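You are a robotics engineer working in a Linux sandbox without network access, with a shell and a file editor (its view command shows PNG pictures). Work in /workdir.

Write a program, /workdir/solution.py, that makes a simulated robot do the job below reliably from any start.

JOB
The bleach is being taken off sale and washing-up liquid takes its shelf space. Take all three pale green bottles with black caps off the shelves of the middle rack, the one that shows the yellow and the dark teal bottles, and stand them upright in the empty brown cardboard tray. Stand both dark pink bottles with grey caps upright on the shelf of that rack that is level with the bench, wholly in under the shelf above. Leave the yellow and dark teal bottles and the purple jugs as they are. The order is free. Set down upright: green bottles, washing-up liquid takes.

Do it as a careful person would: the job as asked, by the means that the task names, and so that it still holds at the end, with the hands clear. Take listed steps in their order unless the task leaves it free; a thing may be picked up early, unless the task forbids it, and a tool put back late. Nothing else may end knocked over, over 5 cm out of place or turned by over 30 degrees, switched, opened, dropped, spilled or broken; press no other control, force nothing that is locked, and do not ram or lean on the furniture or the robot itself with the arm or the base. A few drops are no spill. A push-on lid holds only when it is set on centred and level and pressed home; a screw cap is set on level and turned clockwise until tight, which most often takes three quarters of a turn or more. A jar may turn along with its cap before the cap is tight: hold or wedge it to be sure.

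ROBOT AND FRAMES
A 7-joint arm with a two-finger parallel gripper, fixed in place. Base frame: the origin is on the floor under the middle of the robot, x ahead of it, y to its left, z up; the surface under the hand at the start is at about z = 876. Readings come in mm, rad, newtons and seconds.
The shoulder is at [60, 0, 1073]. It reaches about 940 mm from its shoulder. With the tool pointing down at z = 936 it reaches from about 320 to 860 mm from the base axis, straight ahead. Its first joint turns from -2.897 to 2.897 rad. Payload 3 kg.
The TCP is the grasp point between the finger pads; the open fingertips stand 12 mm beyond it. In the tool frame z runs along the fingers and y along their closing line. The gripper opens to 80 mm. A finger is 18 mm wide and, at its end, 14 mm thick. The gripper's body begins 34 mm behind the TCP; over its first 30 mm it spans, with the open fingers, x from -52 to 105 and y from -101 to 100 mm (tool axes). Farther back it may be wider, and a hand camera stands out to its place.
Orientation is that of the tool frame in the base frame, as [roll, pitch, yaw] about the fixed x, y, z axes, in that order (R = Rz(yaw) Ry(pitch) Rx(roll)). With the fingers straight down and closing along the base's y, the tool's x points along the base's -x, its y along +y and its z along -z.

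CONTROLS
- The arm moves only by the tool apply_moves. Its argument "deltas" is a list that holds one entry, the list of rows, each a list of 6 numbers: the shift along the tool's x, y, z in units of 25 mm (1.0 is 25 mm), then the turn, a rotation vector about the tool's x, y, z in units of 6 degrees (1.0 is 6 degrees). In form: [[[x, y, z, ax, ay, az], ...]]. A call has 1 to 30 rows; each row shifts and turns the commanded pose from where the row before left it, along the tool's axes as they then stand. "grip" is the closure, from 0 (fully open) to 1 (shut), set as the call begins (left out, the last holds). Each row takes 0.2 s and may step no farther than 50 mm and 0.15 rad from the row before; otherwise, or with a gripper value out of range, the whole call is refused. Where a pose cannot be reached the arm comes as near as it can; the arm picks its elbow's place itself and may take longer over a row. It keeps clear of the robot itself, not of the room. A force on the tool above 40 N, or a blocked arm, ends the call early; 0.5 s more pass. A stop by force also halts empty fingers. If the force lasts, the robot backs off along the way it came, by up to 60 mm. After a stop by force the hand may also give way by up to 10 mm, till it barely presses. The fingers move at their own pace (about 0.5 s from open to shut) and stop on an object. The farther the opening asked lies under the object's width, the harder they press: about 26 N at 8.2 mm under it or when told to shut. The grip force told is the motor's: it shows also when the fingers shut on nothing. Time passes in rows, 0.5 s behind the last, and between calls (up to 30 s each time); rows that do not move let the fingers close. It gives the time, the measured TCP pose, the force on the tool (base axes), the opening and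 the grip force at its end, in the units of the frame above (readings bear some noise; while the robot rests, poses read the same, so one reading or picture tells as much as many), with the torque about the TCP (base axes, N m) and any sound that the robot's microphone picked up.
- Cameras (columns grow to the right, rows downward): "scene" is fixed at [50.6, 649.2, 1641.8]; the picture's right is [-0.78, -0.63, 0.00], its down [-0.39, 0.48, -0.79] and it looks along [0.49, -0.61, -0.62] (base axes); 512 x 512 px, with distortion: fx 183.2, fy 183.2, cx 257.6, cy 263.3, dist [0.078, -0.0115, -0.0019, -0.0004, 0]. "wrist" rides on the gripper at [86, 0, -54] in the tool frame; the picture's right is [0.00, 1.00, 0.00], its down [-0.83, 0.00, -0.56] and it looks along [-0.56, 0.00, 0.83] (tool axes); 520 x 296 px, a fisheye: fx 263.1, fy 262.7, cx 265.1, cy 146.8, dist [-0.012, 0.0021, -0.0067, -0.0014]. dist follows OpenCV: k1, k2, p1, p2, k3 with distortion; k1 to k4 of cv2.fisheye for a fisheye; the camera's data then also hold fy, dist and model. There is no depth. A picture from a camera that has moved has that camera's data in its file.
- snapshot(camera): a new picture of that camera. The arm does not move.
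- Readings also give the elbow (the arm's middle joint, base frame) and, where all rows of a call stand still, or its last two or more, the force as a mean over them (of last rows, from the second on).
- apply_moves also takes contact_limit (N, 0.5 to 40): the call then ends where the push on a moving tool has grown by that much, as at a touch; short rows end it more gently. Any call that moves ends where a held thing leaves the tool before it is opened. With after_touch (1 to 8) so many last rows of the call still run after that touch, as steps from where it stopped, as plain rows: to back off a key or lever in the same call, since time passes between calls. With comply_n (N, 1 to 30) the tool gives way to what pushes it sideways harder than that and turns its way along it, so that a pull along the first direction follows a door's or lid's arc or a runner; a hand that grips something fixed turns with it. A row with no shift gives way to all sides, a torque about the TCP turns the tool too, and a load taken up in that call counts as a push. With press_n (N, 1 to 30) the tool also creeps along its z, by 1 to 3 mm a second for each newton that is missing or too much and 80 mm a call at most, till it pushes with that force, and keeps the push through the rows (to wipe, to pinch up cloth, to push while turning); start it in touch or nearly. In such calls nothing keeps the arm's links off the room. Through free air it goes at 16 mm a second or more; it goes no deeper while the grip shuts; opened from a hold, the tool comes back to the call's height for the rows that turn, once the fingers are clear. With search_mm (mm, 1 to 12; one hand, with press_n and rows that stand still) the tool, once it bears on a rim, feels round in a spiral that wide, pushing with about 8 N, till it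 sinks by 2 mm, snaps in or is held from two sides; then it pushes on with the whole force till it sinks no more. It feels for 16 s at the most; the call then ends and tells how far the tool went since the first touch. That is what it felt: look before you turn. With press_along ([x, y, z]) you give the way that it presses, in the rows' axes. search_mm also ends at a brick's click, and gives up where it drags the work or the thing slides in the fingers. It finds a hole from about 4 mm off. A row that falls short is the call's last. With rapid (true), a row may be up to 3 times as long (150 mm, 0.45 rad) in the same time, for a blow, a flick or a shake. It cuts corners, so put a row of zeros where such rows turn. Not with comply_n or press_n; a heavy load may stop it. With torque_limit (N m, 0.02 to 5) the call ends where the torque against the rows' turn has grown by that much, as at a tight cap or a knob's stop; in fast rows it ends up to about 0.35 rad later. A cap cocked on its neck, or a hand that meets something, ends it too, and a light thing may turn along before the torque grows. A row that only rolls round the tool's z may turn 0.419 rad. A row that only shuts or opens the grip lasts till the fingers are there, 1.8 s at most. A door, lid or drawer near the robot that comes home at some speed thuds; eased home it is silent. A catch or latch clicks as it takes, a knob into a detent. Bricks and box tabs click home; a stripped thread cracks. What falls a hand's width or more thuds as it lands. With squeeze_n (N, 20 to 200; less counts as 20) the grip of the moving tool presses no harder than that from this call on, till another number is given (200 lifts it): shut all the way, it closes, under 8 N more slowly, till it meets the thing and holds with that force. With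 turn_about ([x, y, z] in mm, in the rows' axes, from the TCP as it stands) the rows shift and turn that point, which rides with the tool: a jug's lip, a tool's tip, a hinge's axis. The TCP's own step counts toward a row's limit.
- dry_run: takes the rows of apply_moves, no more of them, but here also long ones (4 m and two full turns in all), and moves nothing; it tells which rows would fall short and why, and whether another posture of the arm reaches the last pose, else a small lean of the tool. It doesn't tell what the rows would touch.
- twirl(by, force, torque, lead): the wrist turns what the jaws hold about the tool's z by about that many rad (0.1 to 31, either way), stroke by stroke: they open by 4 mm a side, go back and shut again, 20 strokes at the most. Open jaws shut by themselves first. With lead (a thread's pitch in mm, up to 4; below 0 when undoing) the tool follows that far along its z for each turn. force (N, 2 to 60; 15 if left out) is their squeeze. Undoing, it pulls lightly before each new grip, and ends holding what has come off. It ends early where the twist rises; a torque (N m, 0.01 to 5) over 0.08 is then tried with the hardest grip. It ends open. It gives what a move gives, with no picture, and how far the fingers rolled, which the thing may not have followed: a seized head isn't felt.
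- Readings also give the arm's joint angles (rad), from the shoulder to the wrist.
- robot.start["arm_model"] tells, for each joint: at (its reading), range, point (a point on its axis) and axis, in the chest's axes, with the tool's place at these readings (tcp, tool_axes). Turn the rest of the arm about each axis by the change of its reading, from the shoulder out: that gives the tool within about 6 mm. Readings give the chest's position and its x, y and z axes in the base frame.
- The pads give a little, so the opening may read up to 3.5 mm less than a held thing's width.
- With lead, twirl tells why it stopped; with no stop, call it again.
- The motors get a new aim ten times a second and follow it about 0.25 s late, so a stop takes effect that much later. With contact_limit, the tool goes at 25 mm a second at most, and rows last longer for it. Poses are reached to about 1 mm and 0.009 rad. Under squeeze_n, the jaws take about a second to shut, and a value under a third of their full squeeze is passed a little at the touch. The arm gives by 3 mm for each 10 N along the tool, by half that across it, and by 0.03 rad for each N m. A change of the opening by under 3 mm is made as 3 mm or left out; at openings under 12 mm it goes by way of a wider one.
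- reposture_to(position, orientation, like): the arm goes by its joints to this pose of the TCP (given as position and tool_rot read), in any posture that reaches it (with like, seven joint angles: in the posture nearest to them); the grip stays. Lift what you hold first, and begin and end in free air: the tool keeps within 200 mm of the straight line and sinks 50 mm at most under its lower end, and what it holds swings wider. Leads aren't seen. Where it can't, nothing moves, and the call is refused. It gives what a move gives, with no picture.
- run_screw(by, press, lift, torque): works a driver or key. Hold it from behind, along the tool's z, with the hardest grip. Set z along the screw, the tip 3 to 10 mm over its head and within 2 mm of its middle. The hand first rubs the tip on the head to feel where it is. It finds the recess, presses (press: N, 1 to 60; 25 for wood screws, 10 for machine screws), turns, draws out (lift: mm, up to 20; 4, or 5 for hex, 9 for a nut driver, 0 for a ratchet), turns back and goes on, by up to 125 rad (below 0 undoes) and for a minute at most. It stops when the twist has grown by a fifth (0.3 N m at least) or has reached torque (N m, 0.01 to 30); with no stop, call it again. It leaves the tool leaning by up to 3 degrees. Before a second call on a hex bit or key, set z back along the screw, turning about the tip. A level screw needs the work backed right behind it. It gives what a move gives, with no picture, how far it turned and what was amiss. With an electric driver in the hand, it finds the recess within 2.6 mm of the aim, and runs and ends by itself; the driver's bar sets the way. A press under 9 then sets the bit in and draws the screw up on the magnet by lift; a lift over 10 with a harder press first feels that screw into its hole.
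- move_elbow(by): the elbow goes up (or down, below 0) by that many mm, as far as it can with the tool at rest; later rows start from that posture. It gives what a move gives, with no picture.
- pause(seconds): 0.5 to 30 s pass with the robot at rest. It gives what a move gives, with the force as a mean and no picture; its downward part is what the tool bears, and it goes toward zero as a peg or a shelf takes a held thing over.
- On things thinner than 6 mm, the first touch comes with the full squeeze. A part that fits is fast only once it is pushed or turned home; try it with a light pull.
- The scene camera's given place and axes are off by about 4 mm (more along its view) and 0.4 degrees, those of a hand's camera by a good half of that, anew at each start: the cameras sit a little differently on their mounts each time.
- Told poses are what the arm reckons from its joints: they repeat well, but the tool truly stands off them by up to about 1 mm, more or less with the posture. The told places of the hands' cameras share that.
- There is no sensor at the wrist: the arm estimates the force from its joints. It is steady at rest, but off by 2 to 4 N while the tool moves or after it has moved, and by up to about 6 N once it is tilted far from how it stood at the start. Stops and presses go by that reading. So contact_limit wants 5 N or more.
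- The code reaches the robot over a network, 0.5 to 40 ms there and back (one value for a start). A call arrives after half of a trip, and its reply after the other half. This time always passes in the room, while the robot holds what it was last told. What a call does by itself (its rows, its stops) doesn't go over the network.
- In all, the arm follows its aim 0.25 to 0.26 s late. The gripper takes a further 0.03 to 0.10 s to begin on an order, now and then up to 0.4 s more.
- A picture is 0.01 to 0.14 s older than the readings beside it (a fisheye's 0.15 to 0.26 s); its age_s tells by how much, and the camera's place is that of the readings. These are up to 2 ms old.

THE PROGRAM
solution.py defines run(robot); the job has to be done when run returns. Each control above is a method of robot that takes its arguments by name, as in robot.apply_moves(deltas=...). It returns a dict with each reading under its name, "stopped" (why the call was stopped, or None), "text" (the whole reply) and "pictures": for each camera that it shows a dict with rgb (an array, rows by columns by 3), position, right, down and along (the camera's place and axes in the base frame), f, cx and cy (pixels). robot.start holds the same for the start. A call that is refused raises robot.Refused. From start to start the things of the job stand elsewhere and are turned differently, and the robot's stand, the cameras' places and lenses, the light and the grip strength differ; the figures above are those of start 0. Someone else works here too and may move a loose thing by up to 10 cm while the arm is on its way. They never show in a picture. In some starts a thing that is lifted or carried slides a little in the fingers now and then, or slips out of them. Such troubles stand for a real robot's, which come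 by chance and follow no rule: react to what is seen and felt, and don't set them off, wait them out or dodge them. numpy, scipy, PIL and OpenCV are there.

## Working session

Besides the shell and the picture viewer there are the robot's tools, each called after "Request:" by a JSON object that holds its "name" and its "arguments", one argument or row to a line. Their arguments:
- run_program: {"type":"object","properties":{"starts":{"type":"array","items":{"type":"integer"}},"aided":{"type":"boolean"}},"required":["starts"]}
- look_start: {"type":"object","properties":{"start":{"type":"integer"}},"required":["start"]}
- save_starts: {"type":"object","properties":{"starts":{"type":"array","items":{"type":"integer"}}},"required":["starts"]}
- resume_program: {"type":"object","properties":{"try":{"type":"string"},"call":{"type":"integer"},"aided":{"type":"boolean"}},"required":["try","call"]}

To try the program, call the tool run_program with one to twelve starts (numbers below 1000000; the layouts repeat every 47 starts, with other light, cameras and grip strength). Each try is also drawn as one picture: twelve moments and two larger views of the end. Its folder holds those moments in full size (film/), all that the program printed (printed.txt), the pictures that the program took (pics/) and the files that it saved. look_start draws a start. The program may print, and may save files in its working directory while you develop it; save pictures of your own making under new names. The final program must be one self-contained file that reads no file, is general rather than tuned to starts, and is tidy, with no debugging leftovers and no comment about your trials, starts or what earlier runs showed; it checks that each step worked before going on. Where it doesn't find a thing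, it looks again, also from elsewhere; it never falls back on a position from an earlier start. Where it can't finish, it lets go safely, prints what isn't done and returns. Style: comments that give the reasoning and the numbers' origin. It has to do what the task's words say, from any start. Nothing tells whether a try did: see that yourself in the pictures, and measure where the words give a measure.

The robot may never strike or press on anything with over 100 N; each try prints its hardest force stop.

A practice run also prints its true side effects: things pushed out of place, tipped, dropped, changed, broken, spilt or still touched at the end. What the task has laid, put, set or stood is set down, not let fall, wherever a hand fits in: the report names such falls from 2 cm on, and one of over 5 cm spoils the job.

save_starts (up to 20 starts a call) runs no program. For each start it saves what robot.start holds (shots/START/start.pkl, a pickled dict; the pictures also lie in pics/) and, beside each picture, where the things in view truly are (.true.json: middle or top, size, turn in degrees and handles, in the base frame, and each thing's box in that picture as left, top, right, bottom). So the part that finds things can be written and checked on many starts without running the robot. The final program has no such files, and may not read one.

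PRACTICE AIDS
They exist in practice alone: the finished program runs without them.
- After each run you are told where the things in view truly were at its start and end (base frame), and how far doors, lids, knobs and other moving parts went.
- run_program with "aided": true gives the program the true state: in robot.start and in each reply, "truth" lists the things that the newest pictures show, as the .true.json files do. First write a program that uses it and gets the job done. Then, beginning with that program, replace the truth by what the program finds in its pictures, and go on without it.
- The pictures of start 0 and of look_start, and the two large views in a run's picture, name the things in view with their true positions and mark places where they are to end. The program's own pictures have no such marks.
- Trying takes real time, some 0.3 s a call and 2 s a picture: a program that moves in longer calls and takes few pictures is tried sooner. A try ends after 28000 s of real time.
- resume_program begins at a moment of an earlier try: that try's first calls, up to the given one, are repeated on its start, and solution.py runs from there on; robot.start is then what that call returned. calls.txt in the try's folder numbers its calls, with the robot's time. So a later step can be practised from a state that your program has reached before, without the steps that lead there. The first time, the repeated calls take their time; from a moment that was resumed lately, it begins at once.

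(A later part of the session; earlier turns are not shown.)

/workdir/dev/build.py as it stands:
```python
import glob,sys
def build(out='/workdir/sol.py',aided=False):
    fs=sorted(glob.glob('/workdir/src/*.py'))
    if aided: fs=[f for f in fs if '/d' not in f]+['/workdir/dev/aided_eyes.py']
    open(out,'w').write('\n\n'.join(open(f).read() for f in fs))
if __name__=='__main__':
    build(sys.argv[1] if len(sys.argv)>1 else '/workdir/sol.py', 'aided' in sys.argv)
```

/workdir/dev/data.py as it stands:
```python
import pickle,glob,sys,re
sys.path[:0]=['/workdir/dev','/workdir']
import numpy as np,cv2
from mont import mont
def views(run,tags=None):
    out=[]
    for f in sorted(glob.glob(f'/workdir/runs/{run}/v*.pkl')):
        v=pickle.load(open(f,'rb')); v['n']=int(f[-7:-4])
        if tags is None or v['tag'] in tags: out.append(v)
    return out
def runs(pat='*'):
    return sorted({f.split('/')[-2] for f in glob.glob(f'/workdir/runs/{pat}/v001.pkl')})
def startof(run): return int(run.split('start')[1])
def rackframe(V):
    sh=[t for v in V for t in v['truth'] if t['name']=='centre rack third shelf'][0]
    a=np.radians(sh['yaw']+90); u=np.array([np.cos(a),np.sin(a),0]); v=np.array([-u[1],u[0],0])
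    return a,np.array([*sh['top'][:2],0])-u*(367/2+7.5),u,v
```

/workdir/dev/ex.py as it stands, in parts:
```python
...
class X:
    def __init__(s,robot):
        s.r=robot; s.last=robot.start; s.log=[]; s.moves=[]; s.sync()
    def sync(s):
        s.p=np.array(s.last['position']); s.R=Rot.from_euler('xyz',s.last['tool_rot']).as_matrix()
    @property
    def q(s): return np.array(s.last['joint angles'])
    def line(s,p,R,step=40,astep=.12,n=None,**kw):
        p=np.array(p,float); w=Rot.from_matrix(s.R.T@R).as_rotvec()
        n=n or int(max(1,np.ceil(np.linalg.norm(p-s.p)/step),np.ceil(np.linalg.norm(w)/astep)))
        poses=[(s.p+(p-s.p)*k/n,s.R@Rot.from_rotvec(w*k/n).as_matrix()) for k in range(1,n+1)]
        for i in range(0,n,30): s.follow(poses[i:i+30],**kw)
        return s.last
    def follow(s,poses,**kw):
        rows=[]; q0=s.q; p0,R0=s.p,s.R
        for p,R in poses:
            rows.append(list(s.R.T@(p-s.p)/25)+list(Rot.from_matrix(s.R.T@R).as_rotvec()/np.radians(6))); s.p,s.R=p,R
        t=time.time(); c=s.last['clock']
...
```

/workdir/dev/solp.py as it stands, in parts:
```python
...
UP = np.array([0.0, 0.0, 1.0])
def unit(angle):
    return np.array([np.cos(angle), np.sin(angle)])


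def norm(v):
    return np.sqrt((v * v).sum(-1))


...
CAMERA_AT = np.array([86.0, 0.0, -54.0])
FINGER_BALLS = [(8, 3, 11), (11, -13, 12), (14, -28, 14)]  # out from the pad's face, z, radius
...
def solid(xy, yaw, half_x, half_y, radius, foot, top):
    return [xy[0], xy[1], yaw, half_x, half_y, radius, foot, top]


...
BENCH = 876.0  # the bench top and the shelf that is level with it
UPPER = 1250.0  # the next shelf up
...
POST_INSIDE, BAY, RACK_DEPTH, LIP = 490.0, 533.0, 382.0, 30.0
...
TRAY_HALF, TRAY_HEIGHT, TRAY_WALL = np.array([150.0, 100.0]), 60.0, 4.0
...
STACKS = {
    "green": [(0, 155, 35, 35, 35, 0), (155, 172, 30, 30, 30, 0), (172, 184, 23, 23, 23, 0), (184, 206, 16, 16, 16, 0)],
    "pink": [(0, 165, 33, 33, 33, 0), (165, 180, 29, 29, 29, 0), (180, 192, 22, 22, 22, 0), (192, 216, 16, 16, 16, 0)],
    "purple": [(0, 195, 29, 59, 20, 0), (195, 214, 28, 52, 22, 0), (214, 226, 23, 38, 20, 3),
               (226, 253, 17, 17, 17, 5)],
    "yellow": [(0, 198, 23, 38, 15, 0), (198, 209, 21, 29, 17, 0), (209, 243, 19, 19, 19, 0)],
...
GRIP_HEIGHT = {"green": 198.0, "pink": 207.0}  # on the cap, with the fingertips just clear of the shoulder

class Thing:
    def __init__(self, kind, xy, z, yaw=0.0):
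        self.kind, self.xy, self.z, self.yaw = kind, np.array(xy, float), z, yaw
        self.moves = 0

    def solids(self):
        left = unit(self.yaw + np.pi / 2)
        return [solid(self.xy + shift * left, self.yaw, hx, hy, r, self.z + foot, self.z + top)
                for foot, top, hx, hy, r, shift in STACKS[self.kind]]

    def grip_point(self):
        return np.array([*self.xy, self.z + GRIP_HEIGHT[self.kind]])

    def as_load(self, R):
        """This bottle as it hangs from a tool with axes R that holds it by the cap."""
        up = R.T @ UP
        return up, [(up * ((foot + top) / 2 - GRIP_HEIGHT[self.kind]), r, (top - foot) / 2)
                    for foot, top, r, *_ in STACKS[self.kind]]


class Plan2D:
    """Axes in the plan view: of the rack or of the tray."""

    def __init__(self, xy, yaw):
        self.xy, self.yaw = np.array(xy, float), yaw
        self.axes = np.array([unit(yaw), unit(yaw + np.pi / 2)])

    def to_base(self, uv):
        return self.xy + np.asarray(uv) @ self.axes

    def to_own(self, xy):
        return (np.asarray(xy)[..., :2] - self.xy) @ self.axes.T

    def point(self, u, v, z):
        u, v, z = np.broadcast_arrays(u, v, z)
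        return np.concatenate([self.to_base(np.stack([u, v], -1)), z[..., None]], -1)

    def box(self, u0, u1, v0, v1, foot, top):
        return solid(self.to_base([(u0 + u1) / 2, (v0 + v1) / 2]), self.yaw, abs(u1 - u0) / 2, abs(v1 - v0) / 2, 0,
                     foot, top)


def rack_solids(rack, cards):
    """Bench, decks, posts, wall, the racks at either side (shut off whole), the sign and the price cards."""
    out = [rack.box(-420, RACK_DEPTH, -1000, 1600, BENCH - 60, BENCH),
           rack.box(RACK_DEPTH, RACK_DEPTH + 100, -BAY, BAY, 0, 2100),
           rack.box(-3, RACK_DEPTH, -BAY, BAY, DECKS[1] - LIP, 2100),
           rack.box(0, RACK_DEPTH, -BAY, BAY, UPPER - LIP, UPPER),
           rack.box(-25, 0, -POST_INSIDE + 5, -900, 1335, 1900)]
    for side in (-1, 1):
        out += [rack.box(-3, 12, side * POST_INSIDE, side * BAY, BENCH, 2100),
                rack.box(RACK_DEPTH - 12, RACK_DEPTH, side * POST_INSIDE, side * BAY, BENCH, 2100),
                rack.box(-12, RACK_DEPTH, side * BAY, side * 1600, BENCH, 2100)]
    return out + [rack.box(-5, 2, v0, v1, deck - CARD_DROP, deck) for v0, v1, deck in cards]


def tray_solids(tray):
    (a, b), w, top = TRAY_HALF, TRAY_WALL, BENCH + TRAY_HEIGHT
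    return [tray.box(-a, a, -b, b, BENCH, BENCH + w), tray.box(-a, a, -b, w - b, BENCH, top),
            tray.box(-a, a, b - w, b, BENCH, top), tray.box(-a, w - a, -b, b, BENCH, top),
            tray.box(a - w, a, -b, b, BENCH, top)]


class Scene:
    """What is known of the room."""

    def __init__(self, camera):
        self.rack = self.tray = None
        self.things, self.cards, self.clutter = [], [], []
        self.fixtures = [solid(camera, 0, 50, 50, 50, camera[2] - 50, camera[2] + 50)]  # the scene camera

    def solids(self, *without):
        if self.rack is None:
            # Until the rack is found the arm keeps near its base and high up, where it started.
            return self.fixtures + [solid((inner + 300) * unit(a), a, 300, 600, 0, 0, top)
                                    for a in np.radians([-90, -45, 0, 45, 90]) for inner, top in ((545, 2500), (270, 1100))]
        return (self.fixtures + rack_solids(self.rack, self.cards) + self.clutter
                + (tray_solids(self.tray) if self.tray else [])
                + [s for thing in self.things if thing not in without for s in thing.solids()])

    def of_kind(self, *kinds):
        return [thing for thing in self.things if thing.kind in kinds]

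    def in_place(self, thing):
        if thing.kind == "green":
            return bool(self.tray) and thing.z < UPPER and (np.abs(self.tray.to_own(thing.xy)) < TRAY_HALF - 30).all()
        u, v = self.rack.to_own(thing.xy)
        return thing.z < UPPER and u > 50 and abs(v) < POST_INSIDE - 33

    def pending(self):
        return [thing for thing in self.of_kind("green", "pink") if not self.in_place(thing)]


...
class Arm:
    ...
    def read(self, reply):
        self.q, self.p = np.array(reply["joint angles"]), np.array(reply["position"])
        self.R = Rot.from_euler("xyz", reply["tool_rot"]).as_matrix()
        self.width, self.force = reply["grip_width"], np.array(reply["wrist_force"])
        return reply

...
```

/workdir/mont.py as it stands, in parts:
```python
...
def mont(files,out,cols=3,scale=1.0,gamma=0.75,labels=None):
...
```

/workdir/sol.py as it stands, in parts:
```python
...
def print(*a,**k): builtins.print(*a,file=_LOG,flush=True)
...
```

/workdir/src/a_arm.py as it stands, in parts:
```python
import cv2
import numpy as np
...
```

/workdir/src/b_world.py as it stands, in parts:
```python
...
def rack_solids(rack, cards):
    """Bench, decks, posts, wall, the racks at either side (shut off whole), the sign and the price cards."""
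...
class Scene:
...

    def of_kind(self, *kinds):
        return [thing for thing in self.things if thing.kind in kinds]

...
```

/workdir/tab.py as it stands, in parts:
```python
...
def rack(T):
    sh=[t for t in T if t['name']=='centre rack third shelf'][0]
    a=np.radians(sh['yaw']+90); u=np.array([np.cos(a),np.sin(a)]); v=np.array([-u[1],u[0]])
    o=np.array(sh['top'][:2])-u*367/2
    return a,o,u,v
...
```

```bash
cd /workdir; python3 - <<'E'
s=open('/workdir/src/b_world.py').read()
a=s.index("class Thing:"); b=s.index("def rack_solids")
s=s[:a]+'''class Plan2D:
    """A place and a turn in the plan view, with the axes that go with them."""

    def __init__(self, xy, yaw):
        self.xy, self.yaw = np.array(xy, float), yaw

    def to_base(self, uv):
        return self.xy + np.asarray(uv) @ [unit(self.yaw), unit(self.yaw + np.pi / 2)]

    def to_own(self, xy):
        return (np.asarray(xy)[..., :2] - self.xy) @ [unit(-self.yaw), unit(np.pi / 2 - self.yaw)]

    def point(self, u, v, z):
        u, v, z = np.broadcast_arrays(u, v, z)
        return np.concatenate([self.to_base(np.stack([u, v], -1)), z[..., None]], -1)

    def box(self, u0, u1, v0, v1, foot, top, radius=0):
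        middle = self.to_base([(u0 + u1) / 2, (v0 + v1) / 2])
        return solid(middle, self.yaw, abs(u1 - u0) / 2, abs(v1 - v0) / 2, radius, foot, top)


class Thing(Plan2D):
    def __init__(self, kind, xy, z, yaw=0.0):
        super().__init__(xy, yaw)
        self.kind, self.z, self.moves = kind, z, 0

    def solids(self):
        if self.kind == "tray":
            (a, b), w, z, top = TRAY_HALF, TRAY_WALL, self.z, self.z + TRAY_HEIGHT
            return [self.box(-a, a, -b, b, z, z + w), self.box(-a, a, -b, w - b, z, top), self.box(-a, a, b - w, b, z, top),
                    self.box(-a, w - a, -b, b, z, top), self.box(a - w, a, -b, b, z, top)]
        return [self.box(-a, a, left - b, left + b, self.z + foot, self.z + top, r)
                for foot, top, a, b, r, left in STACKS[self.kind]]

    def grip_point(self):
        return np.array([*self.xy, self.z + GRIP_HEIGHT[self.kind]])

    def as_load(self, R):
        """This bottle as it hangs from a tool with axes R that holds it by the cap."""
        up = R.T @ UP
        return up, [(up * ((foot + top) / 2 - GRIP_HEIGHT[self.kind]), r, (top - foot) / 2)
                    for foot, top, r, *_ in STACKS[self.kind]]


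'''+s[b:]
a=s.index("def tray_solids"); b=s.index("class Scene")
s=s[:a]+s[b:]
s=s.replace("                + (tray_solids(self.tray) if self.tray else [])\n","")
s=s.replace("self.rack = self.tray = None","self.rack = None")
s=s.replace('''    def in_place(self, thing):''','''    @property
    def tray(self):
        return next(iter(self.of_kind("tray")), None)

    def in_place(self, thing):''')
s=s.replace('''    "pink": [(0, 165, 33, 33, 33, 0), (165, 180, 29, 29, 29, 0), (180, 192, 22, 22, 22, 0), (192, 216, 16, 16, 16, 0)],''','''    "pink": [(0, 145, 33, 33, 33, 0), (145, 165, 29, 29, 29, 0), (165, 182, 22, 22, 22, 0), (182, 216, 16, 16, 16, 0)],''')
s=s.replace('''    return [xy[0], xy[1], yaw, half_x, half_y, radius, foot, top]''','''    return xy[0], xy[1], yaw, half_x, half_y, radius, foot, top''')
open('/workdir/src/b_world.py','w').write(s)
E
cat > src/d1_picture.py <<'E'
# ------------------------------------------------------------------ pictures
# Colours as (warm, green) = ((R - B) / 2, G - (R + B) / 2) of the channels' logarithms, which shade does not
# change; the room's grey is (0, 0). Then their spread, and the kind of thing that they belong to.
COLOURS = [
    (0.00, 0.17, 0.03, "green"), (0.27, -0.46, 0.07, "pink"), (0.32, 0.04, 0.035, "tray"),
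    (-0.03, -0.13, 0.03, "purple"), (0.13, 0.07, 0.025, "purple"), (0.72, 0.32, 0.09, "yellow"),
    (0.33, 0.37, 0.06, "yellow"), (-0.52, 0.44, 0.10, "teal"), (0.03, 0.29, 0.03, "teal"),
    (-0.10, 0.00, 0.035, "steel"), (0.02, 0.00, 0.035, "wall"),
]
FAR = 9999.0


class Picture:
    def __init__(self, data, balls):
        """balls: centres and radii of the robot's parts, which hide what lies behind them."""
        self.lens, self.position = data, np.array(data["position"])
        self.axes = np.array([data["right"], data["down"], data["along"]])
        self.fisheye = data["model"] == "fisheye"
        logs = np.log(cv2.GaussianBlur(data["rgb"].astype(np.float32), (0, 0), 0.8) + 4)
        r, g, b = logs.transpose(2, 0, 1)
        self.light, self.tint = logs.mean(2), np.dstack([(r - b) / 2, g - (r + b) / 2])
        self.rays = self.pixel_rays()
        self.open = self.rays @ self.axes[2] > (np.cos(1.06) if self.fisheye else 0)  # the fisheye's corners are black
        for centre, radius in balls:
            self.open &= ~self.cone(centre, radius + 4)
        self.shares, self.depths = {}, {}

    def pixel_rays(self):
        """The directions of every second pixel of every second row."""
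        c = self.lens
        K = np.array([[c["f"], 0, c["cx"]], [0, c["fy"], c["cy"]], [0, 0, 1]])
        grid = np.stack(np.meshgrid(*(np.arange(0.5, n, 2) for n in self.light.shape[::-1])), -1)
        flat = (cv2.fisheye if self.fisheye else cv2).undistortPoints(grid.reshape(-1, 1, 2), K, np.array(c["dist"]))
        rays = np.c_[flat[:, 0], np.ones(len(flat))] @ self.axes
        return np.float32(rays / norm(rays)[:, None]).reshape(*grid.shape[:2], 3)

    def cone(self, centre, radius):
        to = np.float32(centre - self.position)
        return self.rays @ to > (np.sqrt(to @ to - radius ** 2) if norm(to) > radius else -FAR)

    def full_size(self, layer):
        return cv2.resize(np.float32(layer), self.light.shape[::-1], interpolation=cv2.INTER_NEAREST)

    def pixels(self, points):
        """Column and row of points in the room; outside the picture for those behind the camera."""
        c, k = self.lens, np.float32(self.lens["dist"])
        x, y, z = np.moveaxis(np.float32(points - self.position) @ np.float32(self.axes.T), -1, 0)
        r = np.sqrt(x * x + y * y) + 1e-6
        angle = np.minimum(np.arctan2(r, z), 1.4 if self.fisheye else 1.15)
        if self.fisheye:
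            t = angle ** 2
            scale = angle * (1 + t * (k[0] + t * (k[1] + t * (k[2] + t * k[3])))) / r
            x, y = x * scale, y * scale
        else:
            x, y = x * np.tan(angle) / r, y * np.tan(angle) / r
            t = x * x + y * y
            scale = 1 + t * (k[0] + t * (k[1] + t * k[4])) + 2 * (k[2] * y + k[3] * x)
            x, y = x * scale + k[3] * t, y * scale + k[2] * t
        return x * np.float32(c["f"]) + np.float32(c["cx"]), y * np.float32(c["fy"]) + np.float32(c["cy"])

    def sample(self, layer, points):
        """The layer's values at these points of the room (n, m, 3); zero outside the picture."""
        return cv2.remap(layer, *self.pixels(points), cv2.INTER_LINEAR)

    def classify(self, cast):
        """Each pixel's share in each kind. Gloss pales a colour, so its spread is wider towards grey; grain makes
        the colour of dark pixels less sure."""
        warm, green = np.moveaxis(self.tint - np.float32(cast), -1, 0)
        grain = 0.25 * np.exp(-2 * self.light)
        odds = {}
        for a, b, spread, kind in COLOURS:
            size = float(np.hypot(a, b))
            across, along = spread ** 2 + grain, spread ** 2 + grain + (0.2 * size) ** 2
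            off = ((warm * b - green * a) / size) ** 2 / across + ((warm * a + green * b) / size - size) ** 2 / along
            odds[kind] = odds.get(kind, 0) + np.exp(-off / 2) / np.sqrt(across * along)
        total = sum(odds.values()) + 1.0
        self.shares = {kind: np.float16(value / total) for kind, value in odds.items()}

    def depth(self, solids):
        """How far each ray runs before it meets one of the solids, each taken as an eight-sided prism."""
        depth = np.full(self.open.shape, FAR, np.float32)
        for one in solids:
            if one not in self.depths:
                x, y, yaw, hx, hy, r, foot, top = one
                middle, turns = np.array([x, y, (foot + top) / 2]), np.arange(4) * np.pi / 4
                some = np.flatnonzero(self.cone(middle, norm(np.array([hx, hy, (top - foot) / 2]))))
                sides = np.vstack([np.c_[unit(yaw + turns).T, np.zeros(4)], UP])
                half = np.r_[np.abs(unit(turns)).T @ [hx - r, hy - r] + r, (top - foot) / 2][:, None]
                rate = np.float32(sides) @ self.rays.reshape(-1, 3)[some].T + 1e-9
                at, span = np.float32(sides @ (middle - self.position))[:, None] / rate, np.float32(half) / np.abs(rate)
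                enter = (at - span).max(0)
                hit = (enter > 0) & (enter < (at + span).min(0))
                self.depths[one] = np.int32(some[hit]), enter[hit]
            some, enter = self.depths[one]
            depth.flat[some] = np.minimum(depth.flat[some], enter)
        return depth


def climb(score, start, steps, rounds):
    """The best place near start, and its score: a grid round the best so far, which shrinks once its middle wins."""
    grid = np.indices([3] * len(steps)).reshape(len(steps), -1).T - 1.0
    best, steps = np.array(start, float), np.array(steps, float)
    for _ in range(8 * rounds):
        values = score(best + grid * steps)
        if values.max() > values[len(grid) // 2]:
            best = best + grid[values.argmax()] * steps
            continue
        steps, rounds = steps / 2, rounds - 1
        if rounds == 0:
            break
    return best, values.max()


def peaks(score, size):
    """The indices of a map's local maxima, best first."""
    found = np.argwhere(score == ndimage.maximum_filter(score, size))
    return [tuple(i) for i in found[np.argsort(-score[tuple(found.T)])]]


def beside_edges(edges, span, count):
    """Points along straight edges (one end, other end, way to the brighter side): first all those on the brighter
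    side, then their partners."""
    first, last, across = np.array(edges, float).transpose(1, 0, 2)
    along = first[:, None] + np.linspace(0, 1, count)[:, None] * (last - first)[:, None]
    return np.stack([along + span * across[:, None], along - span * across[:, None]]).reshape(1, -1, 3)


def step_score(picture, layer, points):
    light = picture.sample(layer, points).reshape(len(points), 2, -1)
    return np.tanh(np.where(light.min(1) > 1, light[:, 0] - light[:, 1], 0) / 0.3).sum(1)


# The wrist camera's right, down and along in the tool's axes, and the edges between the open fingers' light metal
# and dark pads, on the side that faces it.
CAMERA_AXES = np.array([[0, 1, 0], [-0.8262, 0, -0.5634], [-0.5634, 0, 0.8262]])
FINGER_EDGES = [edge for s in (-1, 1) for edge in (((9, s * 51, 8.3), (9, s * 49.1, -3.8), (0, s, 0)),
                                                   ((9, s * 47.9, -6.3), (9, s * 39.6, -14.2), (0, s * 0.7, -0.7)))]


def mount_error(pictures):
    """Where the wrist camera truly sits, against its told place and in its own axes, from where it sees the fingers."""
    view, light = pictures[0], np.mean([picture.light for picture in pictures], 0)
    own = (beside_edges(FINGER_EDGES, 0.6, 16) - CAMERA_AT) @ CAMERA_AXES.T

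    def score(errors):
        return step_score(view, 1 + light / 3, view.position + (own - errors[:, None]) @ view.axes)

    errors = np.indices((17, 17, 7)).reshape(3, -1).T * [0.8, 0.8, 2] - [6.4, 6.4, 6]
    return climb(score, errors[score(errors).argmax()], [0.4, 0.4, 1], 3)[0]


# Straight edges of the rack and its bench in the rack's axes. The decks' lips are lighter than the shade under
# them, the floor and the wall than the steel, and where two racks' posts meet there is a dark seam.
BENCH_FRONT, BENCH_END = -397.0, -781.0
LEVEL_EDGES = [((0, -400, z), (0, 400, z), (0, 0, way)) for z, way in ((1218, 1), (1251, -1), (1582, 1))] + [
    ((u, -v, BENCH), (u, v, BENCH), (way, 0, 0))
    for u, v, way in ((BENCH_FRONT, 750, -1), (BENCH_FRONT, 400, -1), (2, 480, -1), (377, 480, 1))]
CROSS_EDGES = [((0, side * v, BENCH + 20), (0, side * v, 1330), (0, side * way, 0)) for side in (-1, 1)
               for v, way in ((496, 1), (535, -1), (541, 1))] + [
    ((BENCH_FRONT, BENCH_END, BENCH), (0, BENCH_END, BENCH), (0, -1, 0))]


def fit_rack(pictures, known=None):
    """The rack's front that lays its edges best on the pictures' edges, and the score. Poses are the rack's yaw and
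    the base's u and v; the level edges give the first two, whatever the third."""
    layers = [np.where(picture.full_size(picture.open), picture.light, np.nan) for picture in pictures]

    def score(poses, edges=LEVEL_EDGES + CROSS_EDGES, span=3, count=40):
        own = beside_edges(edges, span, count)
        u, v = own[..., 0] - poses[:, 1:2], own[..., 1] - poses[:, 2:3]
        c, s = np.cos(poses[:, :1]), np.sin(poses[:, :1])
        points = np.stack([c * u - s * v, s * u + c * v, own[..., 2] + 0 * u], -1)
        return sum(step_score(picture, layer, points) for picture, layer in zip(pictures, layers))

    if known:
        fits = [climb(score, [known.yaw, *known.to_own([0, 0])], [0.005, 3, 3], 4)]
    else:
        grid = np.stack(np.meshgrid(np.radians(np.arange(-90, 90, 0.75)), np.arange(-900, -430, 5), 0), -1)[:, :, 0]
        rough = np.array([score(row, LEVEL_EDGES, 7, 24) for row in grid])
        fits = []
        for peak in peaks(rough, 3)[:30]:
            pose = climb(lambda p: score(np.c_[p, 0 * p[:, 0]], LEVEL_EDGES, 4), grid[peak][:2], [0.007, 3], 2)[0]
            poses = np.array([[*pose, v] for v in np.arange(-BAY, BAY, 3)])
            fits.append(climb(score, poses[score(poses, CROSS_EDGES, 3, 16).argmax()], [0.005, 3, 3], 2))
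    (yaw, u, v), best = max(fits, key=lambda fit: fit[1])
    return Plan2D(Plan2D((0, 0), yaw).to_base([-u, -v]), yaw), best
E
cat > dev/pv.py <<'E'
# offline access to saved views as Picture objects
from data import *
import build,time; build.build('/workdir/dev/solp.py')
from solp import *
def finger_balls(c,opening):
    R=np.array([c[k] for k in('right','down','along')]).T@CAMERA_AXES; p=c['position']-R@CAMERA_AT
    return [(p+R@[0,s*(opening/2+y),zz],r) for y,zz,r in FINGER_BALLS for s in(-1,1)]
def pics(V,opening=80,e=np.zeros(3)):
    out=[]
    for v in V:
        c=v['pictures']['wrist']; A=np.array([c[k] for k in('right','down','along')])
        out.append(Picture(dict(c,position=c['position']+e@A),finger_balls(c,opening)))
    return out
def survey(run): return views(run)[:15 if run[:3]>='012' else 14]
E
cat > dev/t2.py <<'E'
from pv import *
E=[]
for run in runs():
    V=survey(run); a,o,u,v=rackframe(V); tp=np.array([a,-o@u,-o@v]); n=len(V)-7
    t=time.time(); P=pics(V[:n]); e=mount_error(P); P=pics(V,e=e)
    r,s=fit_rack(P[:n]); r2,s2=fit_rack(P,r)
    err=lambda r:np.r_[np.degrees(r.yaw-a),Plan2D(o[:2],a).to_own(r.xy)].round(1)
    print(run,e.round(1),err(r),round(s),'all',err(r2),round(time.time()-t,1)); E.append(np.r_[e,err(r2)])
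print(np.mean(E,0).round(2),np.std(E,0).round(2))
E
export OMP_NUM_THREADS=1; python3 dev/t2.py
```

```text
010_start3 [-1.   0.4 -3.2] [ 0.1 -2.7 -0.7] 486 all [ 0.1 -1.9 -0.7] 2.6
010_start7 [ 0.6 -0.2 -4.2] [-0.3 -4.1  2.7] 367 all [-0.2 -3.9  2.7] 2.5
010_start9 [ 0.9 -2.  -1.2] [-0.2 -1.9  2.7] 430 all [-0.2 -1.6  1.2] 2.7
011_start0 [ 1.8 -0.3 -0.2] [-0.5  0.3 -1.2] 607 all [-0.4 -0.4 -1. ] 2.5
011_start1 [ 1.5 -1.  -3.2] [-0.3 -3.  -0. ] 454 all [ 0.  -1.8 -2.6] 2.4
011_start10 [-0.5 -2.  -1.8] [-0.1  0.9 -1.4] 460 all [-0.3  0.6  1.5] 2.4
011_start13 [ 0.8  1.4 -1.2] [ 0.  -2.4  2.8] 454 all [ 0.2 -1.9 -0.2] 2.5
011_start14 [1.  0.7 3.8] [-0.1 -0.4  2.7] 410 all [-0.1 -1.1  2.7] 2.4
011_start4 [ 1.3 -1.1  1.5] [-0.1  0.1 -1.7] 487 all [ 0.   0.1 -1.7] 2.3
011_start5 [-0.7  0.5  0.8] [-0.4 -2.6  1.2] 522 all [-0.3 -2.  -0.2] 2.3
011_start6 [0.4 0.2 0.8] [ 0.3 -1.1  1. ] 568 all [ 0.2 -1.4  1.2] 2.2
012_start11 [ 0.9 -1.4  2.2] [-0.5 -1.3 -1.6] 569 all [-0.3 -2.  -1.6] 2.6
012_start12 [ 0.4 -0.2 -1.8] [-0.3  0.3  1.2] 479 all [-0.3  0.5  0.8] 2.7
012_start15 [ 3.6 -1.5  0.5] [-0.3 -1.1  0.3] 394 all [-0.3 -1.1  0.4] 3.4
012_start16 [-0.4 -0.1  1.5] [-0.4 -1.5  1.4] 555 all [-0.2 -2.9  1.3] 3.6
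012_start17 [ 3.4  0.9 -4. ] [-0.2 -3.  -6.5] 515 all [-0.3 -3.3 -2.3] 3.6
012_start19 [ 1.8  2.6 -0.5] [-0.3 -3.1  1.1] 441 all [-0.3 -2.3  1.4] 3.6
012_start2 [ 0.6 -0.5 -1.2] [-0.2 -0.2  1.9] 394 all [-0.1 -0.4  1.6] 3.3
012_start21 [ 0.8 -2.   1.5] [-0.5 -1.9  2.2] 490 all [-0.2 -3.7  1.7] 3.5
012_start23 [0.3 0.4 0.2] [-0.3 -0.9  0.1] 560 all [-0.1 -2.6  0.4] 3.5
012_start27 [-0.5 -4.5 -1.2] [-0.2 -0.6  1.1] 402 all [-0.2 -0.6  2.3] 3.4
012_start36 [-1.3  2.4  2. ] [-0.3 -0.8 -0.7] 609 all [-0.2 -1.7 -0.6] 3.4
012_start8 [ 0.4  1.8 -6.8] [-0.3 -0.5 -0.2] 585 all [-0.3 -0.7  0.2] 3.4
[ 0.7  -0.24 -0.7  -0.17 -1.57  0.37] [1.19 1.58 2.41 0.16 1.21 1.49]
```

```bash
cd /workdir; cat > src/d2_things.py <<'E'
# ------------------------------------------------------------------ finding things
# The coloured part of each kind, foot to neck: height, half depth, half width, shift to the left, and how much
# a wrong colour counts there (little on a pale label). Then how square the section is (2 is round).
OUTLINES = {
    "green": ([(0, 30, 30, 0, 1), (8, 35, 35, 0, 1), (18, 35, 35, 0, 1), (22, 35, 35, 0, 0), (78, 35, 35, 0, 0),
               (86, 35, 35, 0, 1), (100, 33, 33, 0, 1), (110, 30, 30, 0, 1), (122, 32.5, 32.5, 0, 1), (140, 34, 34, 0, 1),
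               (155, 32, 32, 0, 1), (165, 28.5, 28.5, 0, 1), (175, 23.5, 23.5, 0, 1), (185, 16, 16, 0, 1)], 2),
    "pink": ([(0, 30, 30, 0, 1), (6, 33, 33, 0, 1), (22, 33, 33, 0, 1), (26, 33, 33, 0, 0.1), (108, 33, 33, 0, 0.1),
              (122, 33, 33, 0, 1), (140, 30, 30, 0, 1), (160, 23.5, 23.5, 0, 1), (180, 16.5, 16.5, 0, 1),
              (192, 14, 14, 0, 1)], 2),
    "purple": ([(0, 26, 55, 0, 1), (8, 29, 58.5, 0, 1), (22, 29, 58.5, 0, 1), (28, 29, 58.5, 0, 0.2), (162, 29, 58.5, 0, 0.2),
                (170, 29, 58.5, 0, 1), (185, 29, 58.5, 0, 1), (200, 28, 54, 0, 1), (212, 25, 44, 2, 1),
                (222, 17, 22, 5, 1)], 3.5),
    "yellow": ([(0, 21, 35, 0, 1), (8, 23, 37.5, 0, 1), (195, 23, 37.5, 0, 1), (208, 18, 20, 0, 1)], 3.5),
    "teal": ([(0, 23, 44, 0, 1), (8, 25, 47, 0, 1), (115, 25, 47, 0, 1), (135, 24, 40, 7, 1), (170, 18, 19, 21, 1)], 3.5),
    "tray": ([(0, 150, 100, 0, 1), (60, 150, 100, 0, 1), (60.1, 1, 1, 0, 1)], 40),
}


@functools.lru_cache(None)
def skin(kind, spacing):
    """A kind's surface in patches of about this size: their middles, their outward areas and their weights."""
    rows, power = np.array(OUTLINES[kind][0], float), OUTLINES[kind][1]
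    along = np.r_[0, np.cumsum(norm(np.diff(rows[:, [0, 2]], axis=0)))]
    at = np.linspace(0, along[-1], int(along[-1] / spacing) + 2)
    z, a, b, left, weight = (np.interp(at, along, column)[:, None] for column in rows.T)
    c, s = unit(np.linspace(0, 2 * np.pi, 8 * int(0.4 * (a + b).max() / spacing + 1) + 1))
    out = (np.abs(c) ** power + np.abs(s) ** power) ** (-1 / power)
    mesh = np.stack([a * c * out, b * s * out + left, z + 0 * c], -1)
    middles = (mesh[1:, 1:] + mesh[1:, :-1] + mesh[:-1, 1:] + mesh[:-1, :-1]) / 4
    areas = np.cross(mesh[1:, 1:] - mesh[:-1, :-1], mesh[1:, :-1] - mesh[:-1, 1:]) / 2
    return middles.reshape(-1, 3), areas.reshape(-1, 3), ((weight[1:] + weight[:-1]) / 2 + 0 * c[1:]).ravel()


class Evidence:
    """What some pictures say for and against a thing of one kind at any place, given all else that is known."""

    def __init__(self, scene, pictures, kind, *without):
        self.kind, self.layers = kind, []
        others = [thing for thing in scene.things if thing not in without]
        for picture in pictures:
            # Pixels that belong to a thing of the same kind say nothing for one more; hidden ones say nothing at all.
            taken = picture.depth([s for thing in others if thing.kind == kind for s in thing.solids()]) < FAR
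            depth = picture.depth(scene.screens() + [s for thing in others for s in thing.solids()]) * picture.open
            share = np.float32(picture.shares[kind])
            self.layers.append((picture, np.dstack([share * picture.full_size(~taken), 1 - share, picture.full_size(depth)])))

    def weigh(self, poses, z, spacing):
        """For each pose (x, y, yaw), the pixels of its outline that have the kind's colour and that have not."""
        middles, areas, weights = skin(self.kind, spacing)
        turns = Rot.from_euler("z", poses[:, 2:]).as_matrix().transpose(0, 2, 1)
        points = np.float32(middles @ turns + np.c_[poses[:, :2], np.full(len(poses), z)][:, None])
        areas, pro, con = np.float32(areas @ turns), 0, 0
        for picture, layer in self.layers:
            back = np.float32(picture.position) - points
            distance = np.sqrt(np.einsum("nmk,nmk->nm", back, back))
            seen = picture.sample(layer, points)
            size = (np.maximum(np.einsum("nmk,nmk->nm", back, areas), 0) * picture.lens["f"] ** 2 / distance ** 3
                    * (seen[..., 2] > distance - 10))
            pro, con = pro + (size * seen[..., 0]).sum(1), con + (size * seen[..., 1]) @ weights
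        return pro, con

    def score(self, poses, z, spacing):
        batches = np.array_split(poses, len(poses) * len(skin(self.kind, spacing)[0]) // 100000 + 1)
        return np.concatenate([np.subtract(*self.weigh(batch, z, spacing)) for batch in batches])

    def fit(self, pose, z, step=8.0):
        """The best pose near this one, the pixels that speak for it and their share of all that were seen."""
        fine = 8.0 if self.kind == "tray" else 5.0
        if self.kind in GRIP_HEIGHT:
            pose = np.r_[climb(lambda xy: self.score(np.c_[xy, 0 * xy[:, 0]], z, fine), pose[:2], [step, step], 5)[0], 0]
        else:
            pose = climb(lambda poses: self.score(poses, z, 8.0), pose, [step, step, step / 100], 4)[0]
        (pro,), (con,) = self.weigh(pose[None], z, fine)
        return pose, pro, pro / (pro + con + 1)
E
sed -i 's/^import cv2$/import functools\n\nimport cv2/' src/a_arm.py
python3 - <<'E'
s=open('/workdir/src/b_world.py').read()
s=s.replace('''    def of_kind(self''','''    def screens(self):
        """What hides things from a camera, apart from other things."""
        return rack_solids(self.rack, self.cards)[2:]

    def of_kind(self''')
open('/workdir/src/b_world.py','w').write(s)
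E
cat > dev/t6.py <<'E'
from pv import *
run=sys.argv[1]
V=survey(run); P=pics(V); cast=np.median([np.median(p.tint[::4,::4],(0,1)) for p in P],0); print(cast)
col={'green':(0,255,0),'pink':(255,0,128),'tray':(160,100,30),'purple':(150,100,255),'yellow':(255,255,0),'teal':(0,160,160),'steel':(30,30,60),'wall':(90,90,90)}
ims=[]
for i in (2,6,9,10,12,14):
    p=P[i]; p.classify(cast); m=sum(np.float32(p.shares[k])[...,None]*c for k,c in col.items())
    ims+=[(255*(V[i]['pictures']['wrist']['rgb']/255)**.7).astype(np.uint8)[::-1,::-1,::-1],m.clip(0,255).astype(np.uint8)[::-1,::-1,::-1]]
mont(ims,'pics/t.png',4,.8,1)
E
export OMP_NUM_THREADS=1; python3 dev/t6.py 012_start19
```

```text
[ 0.0308125  -0.00086749]
```

View /workdir/pics/t.png

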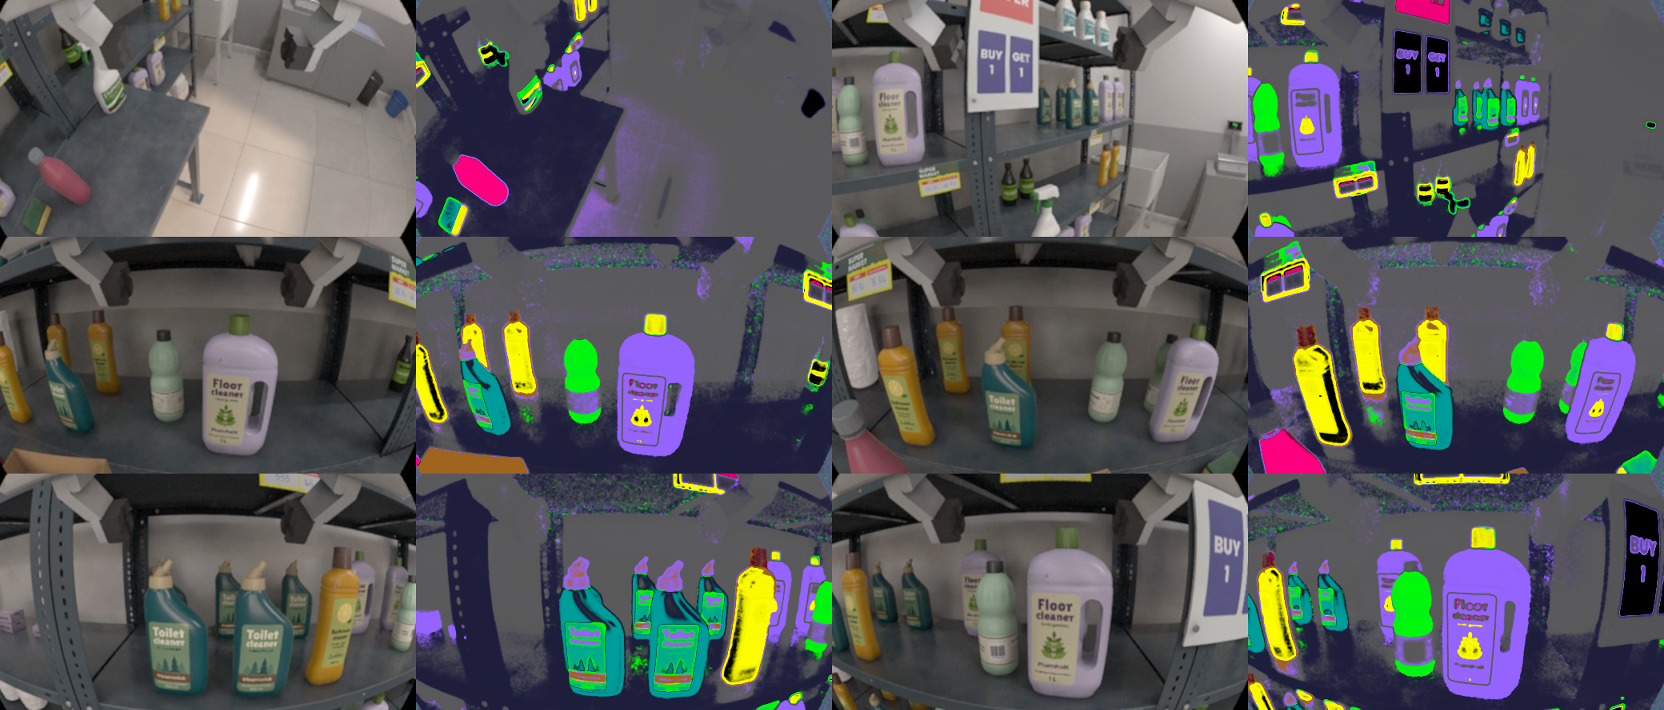

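```bash
cd /workdir; python3 - <<'E'
s=open('/workdir/src/d1_picture.py').read()
s=s.replace('''(0.72, 0.32, 0.09, "yellow"),
    (0.33, 0.37, 0.06, "yellow"), (-0.52, 0.44, 0.10, "teal"), (0.03, 0.29, 0.03, "teal"),''','''(0.85, 0.42, 0.14, "yellow"),
    (0.36, 0.39, 0.07, "yellow"), (-0.52, 0.44, 0.10, "teal"), (-0.22, 0.22, 0.05, "teal"), (0.03, 0.29, 0.03, "teal"),''')
open('/workdir/src/d1_picture.py','w').write(s)
E
cat >> src/d2_things.py <<'E'


def search_things(scene, pictures, kind, spots, z, most):
    """Add up to so many things of this kind that stand at height z near some of the spots (a grid of x, y).
    Returns how many were added."""
    yaws = np.radians(np.arange(0, 180, 15)) if kind == "tray" else [scene.rack.yaw]
    poses = np.concatenate([np.dstack([spots, np.full(spots.shape[:2], yaw)])[:, :, None] for yaw in yaws], 2)
    evidence = Evidence(scene, pictures, kind)
    rough = evidence.score(poses.reshape(-1, 3), z, 45.0 if kind == "tray" else 26.0).reshape(poses.shape[:3])
    added = 0
    for peak in peaks(rough, 5)[:12]:
        if added >= most or rough[peak] <= 0:
            break
        if evidence.score(poses[peak][None], z, 13.0)[0] > 0:
            pose, pixels, share = evidence.fit(poses[peak], z)
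            if share > 0.6 and pixels > 300 and all(
                    norm(other.xy - pose[:2]) > 45 or other.z != z or "tray" in (kind, other.kind) for other in scene.things):
                scene.things.append(Thing(kind, pose[:2], z, pose[2]))
                evidence, added = Evidence(scene, pictures, kind), added + 1
    return added


def refit(scene, pictures, thing, step=3.0):
    pose, pixels, share = Evidence(scene, pictures, thing.kind, thing).fit(np.r_[thing.xy, thing.yaw], thing.z, step)
    thing.xy, thing.yaw = pose[:2], pose[2]
    return pixels, share


WANTED = {"green": 3, "pink": 2, "tray": 1}


def find_things(scene, pictures):
    """Things in front are found first; with them known, those that they half hide stand out in the next round."""
    def grid(u0, u1, v0, v1, step):
        return scene.rack.to_base(np.stack(np.meshgrid(np.arange(u0, u1, step), np.arange(v0, v1, step)), -1))

    shelf = grid(25, RACK_DEPTH - 25, 25 - POST_INSIDE, POST_INSIDE - 25, 15)
    places = [(kind, shelf, z) for kind in ("teal", "yellow", "purple", "green") for z in (BENCH, UPPER)]
    places += [("pink", grid(BENCH_FRONT, 20, BENCH_END, 900, 15), BENCH), ("tray", grid(BENCH_FRONT + 60, -60, -680, 800, 35), BENCH)]
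    for _ in range(3):
        added = 0
        for kind, spots, z in places:
            most = WANTED.get(kind, 20) - len(scene.of_kind(kind))
            added += most > 0 and search_things(scene, pictures, kind, spots, z, most)
        if not added:
            break
    for thing in scene.things:
        refit(scene, pictures, thing)
E
cat > dev/t7.py <<'E'
from pv import *
GOODS=[('purple',71.5,-167,876,-8),('teal',77.5,183,876,-6),('yellow',50,386,876,4),('yellow',263,192,876,0),('yellow',263,366,876,0),
('purple',52.5,-348,1250,-8),('purple',259,-350,1250,-4),('purple',266,-142,1250,0),('yellow',56,102,1250,2),('teal',46.5,239,1250,-3),('teal',56,369,1250,-4),('teal',262,80,1250,0),('teal',262,230,1250,0),('teal',262,380,1250,0)]
NAMES={'bleach bottle':'green','washing-up liquid bottle':'pink','tray':'tray'}
def truths(V):
    a,o,u,v=rackframe(V); R=Plan2D(o[:2],a); T=[Thing(k,R.to_base([x+7.5,y]),z,a+np.radians(w)) for k,x,y,z,w in GOODS]
    for vv in V:
        for t in vv['truth']:
            if t['name'] in NAMES:
                c=t.get('centre') or t['top']; th=Thing(NAMES[t['name']],c[:2],1250. if c[2]>1250 else 876.,np.radians(t['yaw']))
                if not any(x.kind==th.kind and x.z==th.z and norm(x.xy-th.xy)<20 for x in T): T.append(th)
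    return R,T
def prepare(run):
    V=survey(run); n=len(V)-7; e=mount_error(pics(V[:n])); P=pics(V,e=e); R,T=truths(V)
    sc=Scene(np.zeros(3)); sc.rack=fit_rack(P,R)[0]
    cast=np.median([np.median(p.tint[::4,::4],(0,1)) for p in P],0)
    for p in P: p.classify(cast)
    sc.cards=[(-470,-368,1250),(322,426,1250),(-368,-266,1613),(165,267,1613)]
    return V,P,R,T,sc,e,cast
if __name__=='__main__':
  E={}
  for run in runs(sys.argv[1]):
    V,P,R,T,sc,e,cast=prepare(run); t=time.time(); find_things(sc,P); t=time.time()-t; msg=''
    for th in sc.things:
        px,sh=refit(sc,P,th,1)
        m=[x for x in T if x.kind==th.kind and x.z==th.z and norm(x.xy-th.xy)<30]
        if not m: msg+=f' GHOST {th.kind} {R.to_own(th.xy).round()} {th.z} {px:.0f} {sh:.2f}'; continue
        T.remove(m[0]); d=R.to_own(th.xy)-R.to_own(m[0].xy); dy=0 if th.kind in GRIP_HEIGHT else (np.degrees(th.yaw-m[0].yaw)+90)%180-90
        E.setdefault((th.kind,)+(() if th.kind in WANTED else (th.z,*R.to_own(m[0].xy).round())),[]).append([*d,dy,px,sh])
        if th.kind in WANTED and norm(d)>4.5: msg+=f' {th.kind} {R.to_own(th.xy).round()} {d.round(1)} {sh:.2f}'
    print(run,round(t,1),msg,[('MISSED',x.kind,R.to_own(x.xy).round(),x.z) for x in T] or '',flush=True)
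  np.set_printoptions(suppress=True)
  for k,v in sorted(E.items()): v=np.array(v); print(' '.join(str(x) for x in k),len(v),v.mean(0).round(2),v.std(0)[:3].round(1),'min',v.min(0)[3:].round(2))
E
export OMP_NUM_THREADS=1; timeout 570 python3 dev/t7.py '012*'
```

```text
012_start11 12.4  green [199. -47.] [-5.5 -3.9] 0.87 green [ 213. -354.] [-4.3 -4.4] 0.89 green [ 34. -93.] [-3.8 -3.7] 0.88 pink [-190. -206.] [-2.9 -4.1] 0.96 GHOST teal [253. 408.] 1250.0 1256 0.65 [('MISSED', 'teal', array([270.,  80.]), 1250), ('MISSED', 'teal', array([270., 230.]), 1250), ('MISSED', 'teal', array([270., 380.]), 1250)]
012_start12 13.1  tray [-169.   13.] [10.1  5.9] 0.96 GHOST teal [250. 412.] 1250.0 1491 0.60 [('MISSED', 'teal', array([270., 230.]), 1250), ('MISSED', 'teal', array([270., 380.]), 1250)]
012_start15 12.9  green [198.   6.] [-4.5 -1.6] 0.82 green [  50. -171.] [-5.1 -1.4] 0.85 [('MISSED', 'teal', array([270.,  80.]), 1250), ('MISSED', 'teal', array([270., 230.]), 1250), ('MISSED', 'teal', array([270., 380.]), 1250)]
012_start16 14.7  GHOST purple [ 237. -332.] 1250.0 6485 0.89 green [194.  26.] [-5.6 -0.9] 0.85 green [ 308. -455.] [-10.    1.3] 0.83 green [ 121. -107.] [-5.9 -0.8] 0.89 GHOST teal [255. 414.] 1250.0 683 0.68 [('MISSED', 'purple', array([ 266., -350.]), 1250), ('MISSED', 'teal', array([270.,  80.]), 1250), ('MISSED', 'teal', array([270., 230.]), 1250), ('MISSED', 'teal', array([270., 380.]), 1250)]
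012_start17 12.9  GHOST purple [ 225. -137.] 1250.0 10773 0.76 green [177. 179.] [-4.8 -3.5] 0.77 green [ 174. -181.] [-6.5 -2.2] 0.67 green [ 103. -225.] [-8.4 -3.6] 0.84 pink [-101.  320.] [-5.3 -1.8] 0.96 pink [-310. -493.] [-9.9 -1.1] 0.94 [('MISSED', 'purple', array([ 274., -142.]), 1250), ('MISSED', 'teal', array([270.,  80.]), 1250), ('MISSED', 'teal', array([270., 230.]), 1250), ('MISSED', 'teal', array([270., 380.]), 1250)]
012_start19 11.9  green [171. -22.] [-6.2 -1.1] 0.88 green [ 111. -227.] [-4.7 -1.8] 0.89 pink [-178. -366.] [-5.4  2. ] 0.98 tray [-202.   96.] [5.2 3. ] 0.97 [('MISSED', 'teal', array([270.,  80.]), 1250), ('MISSED', 'teal', array([270., 230.]), 1250), ('MISSED', 'teal', array([270., 380.]), 1250)]
012_start2 16.7  green [  81. -137.] [-4.9 -0.7] 0.89 GHOST teal [250. 411.] 1250.0 507 0.91 [('MISSED', 'teal', array([270.,  80.]), 1250), ('MISSED', 'teal', array([270., 230.]), 1250), ('MISSED', 'teal', array([270., 380.]), 1250)]
012_start21 16.6  green [ 192. -342.] [-6.  -1.4] 0.88 green [245. -24.] [-7.4 -2.4] 0.87 pink [-285.  451.] [-5.1 -2.4] 0.93 GHOST purple [  82. -349.] 1250.0 1745 0.85 [('MISSED', 'teal', array([270.,  80.]), 1250), ('MISSED', 'teal', array([270., 230.]), 1250), ('MISSED', 'teal', array([270., 380.]), 1250)]
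012_start23 14.3  green [184. 135.] [-6.4 -2.7] 0.85 green [ 312. -312.] [-6.9 -1.9] 0.86 green [106. -57.] [-6.4 -1.2] 0.87 pink [-230.  414.] [-5.2 -3.4] 0.93 [('MISSED', 'teal', array([270.,  80.]), 1250), ('MISSED', 'teal', array([270., 230.]), 1250), ('MISSED', 'teal', array([270., 380.]), 1250)]
012_start27 13.8  green [ 293. -410.] [-9.4  1.4] 0.83 GHOST teal [210. 386.] 1250.0 1744 0.62 [('MISSED', 'teal', array([270.,  80.]), 1250), ('MISSED', 'teal', array([270., 230.]), 1250), ('MISSED', 'teal', array([270., 380.]), 1250)]
012_start36 14.0  green [ 294. -281.] [-4.7 -2.5] 0.85 green [176. -12.] [-7.  -3.2] 0.85 GHOST teal [249. 410.] 1250.0 556 0.70 [('MISSED', 'teal', array([270.,  80.]), 1250), ('MISSED', 'teal', array([270., 230.]), 1250), ('MISSED', 'teal', array([270., 380.]), 1250)]
012_start8 12.2  green [ 248. -107.] [-4.7 -1.2] 0.85 green [ 57. -45.] [-4.2 -2.2] 0.88 pink [-305.  448.] [-0.3 -4.6] 0.99 [('MISSED', 'teal', array([270.,  80.]), 1250), ('MISSED', 'teal', array([270., 230.]), 1250), ('MISSED', 'teal', array([270., 380.]), 1250)]
green 36 [  -4.67   -1.78    0.   8213.78    0.85] [2.4 1.3 0. ] min [2322.82    0.67]
pink 24 [  -2.16   -1.03    0.   5596.58    0.95] [2.7 1.7 0. ] min [1598.61    0.9 ]
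purple 876.0 79.0 -167.0 12 [   -4.47    -0.92     1.71 36104.79     0.94] [1.9 2.6 2.5] min [34374.13     0.93]
purple 1250.0 60.0 -348.0 12 [   -7.29    -0.57    -1.32 23372.8      0.88] [6.7 2.5 4. ] min [7697.52    0.64]
purple 1250.0 266.0 -350.0 11 [ -11.51    0.82   -6.94 6636.15    0.91] [5.6 4.  8.3] min [3817.06    0.88]
purple 1250.0 273.0 -142.0 2 [   -6.3     -5.42    -7.99 17275.39     0.91] [2.  1.2 1.8] min [14876.36     0.91]
purple 1250.0 274.0 -142.0 9 [   -8.25    -3.99    -0.33 15868.81     0.9 ] [8.9 2.6 7. ] min [11696.85     0.85]
teal 876.0 85.0 183.0 12 [   -2.94    -1.39    -3.16 15137.38     0.72] [2.3 1.1 2.9] min [12264.08     0.7 ]
teal 1250.0 54.0 239.0 12 [   -3.65    -2.07    -4.59 13730.07     0.67] [5.9 2.7 8.4] min [9591.13    0.62]
teal 1250.0 64.0 369.0 12 [  -3.05   -3.69   -4.12 9254.52    0.69] [3.6 2.7 6. ] min [6850.19    0.63]
teal 1250.0 270.0 80.0 1 [   5.41   -1.6   -11.35 3340.58    0.63] [0. 0. 0.] min [3340.58    0.63]
tray 12 [    2.54     0.27    -0.14 38930.44     0.99] [2.9 2.3 0.6] min [26281.75     0.96]
yellow 876.0 58.0 386.0 12 [   -1.74    -0.65    -4.35 15134.39     0.86] [2.  1.2 4.1] min [10288.02     0.84]
yellow 876.0 270.0 192.0 12 [    1.52    -0.     -21.   10182.36     0.84] [4.  1.9 7.3] min [5820.86    0.77]
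yellow 876.0 270.0 366.0 10 [  13.5     9.52  -16.77 7406.05    0.88] [2.8 2.  1.9] min [6615.92    0.87]
yellow 876.0 271.0 366.0 2 [  11.21    9.53  -15.76 7233.25    0.88] [2.5 0.3 0.4] min [6954.1     0.88]
yellow 1250.0 63.0 102.0 6 [   -2.29    -0.84    -5.18 23041.5      0.84] [1.1 0.8 7.9] min [21581.93     0.82]
yellow 1250.0 64.0 102.0 6 [   -2.79    -1.83    -6.34 25462.48     0.83] [2.6 1.  6.3] min [20028.88     0.78]
```

```bash
cd /workdir; cat > dev/t8.py <<'E'
from t7 import *
def outline(p,th,s):
    m,a,w=skin(th.kind,1.0); pts=np.c_[th.to_base(m[:,:2]),m[:,2]+th.z]; x,y=p.pixels(pts[None]); 
    M=np.zeros((296*s,520*s),np.uint8); x=((x[0]+.5)*s).astype(int); y=((y[0]+.5)*s).astype(int); ok=(x>=0)&(x<520*s)&(y>=0)&(y<296*s); M[y[ok],x[ok]]=1
    return cv2.morphologyEx(M,cv2.MORPH_CLOSE,np.ones((7,7)))
if __name__=='__main__':
  V,P,R,T,sc,e,cast=prepare(sys.argv[1]); ims=[]; s=3
  for i,k in [(int(a.split(':')[0]),a.split(':')[1]) for a in sys.argv[2:]]:
    p=P[i]; th=min([t for t in T if t.kind==k],key=lambda t:norm(np.array(p.pixels(np.r_[t.xy,t.z+100][None]))[:,0]-[260,148]))
    M=outline(p,th,s); ys,xs=np.nonzero(M); cx=int(xs.mean()); cy=int(ys.mean())
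    for im in ((255*(V[i]['pictures']['wrist']['rgb']/255)**.6).astype(np.uint8),np.repeat(np.uint8(p.shares[k]*200)[...,None],3,2)):
        im=cv2.resize(im,None,fx=s,fy=s,interpolation=cv2.INTER_CUBIC); im[M>cv2.erode(M,np.ones((3,3)))]=[255,0,0]
        im=np.pad(im,((250,250),(130,130),(0,0)))[cy:cy+500,cx:cx+260]; ims.append(im[::-1,::-1,::-1].copy())
  mont(ims,'pics/t.png',6,1,1)
E
export OMP_NUM_THREADS=1; timeout 570 python3 dev/t8.py 012_start23 8:green 10:green 13:green 10:teal 11:yellow 3:pink
```

```text
(no output)
```

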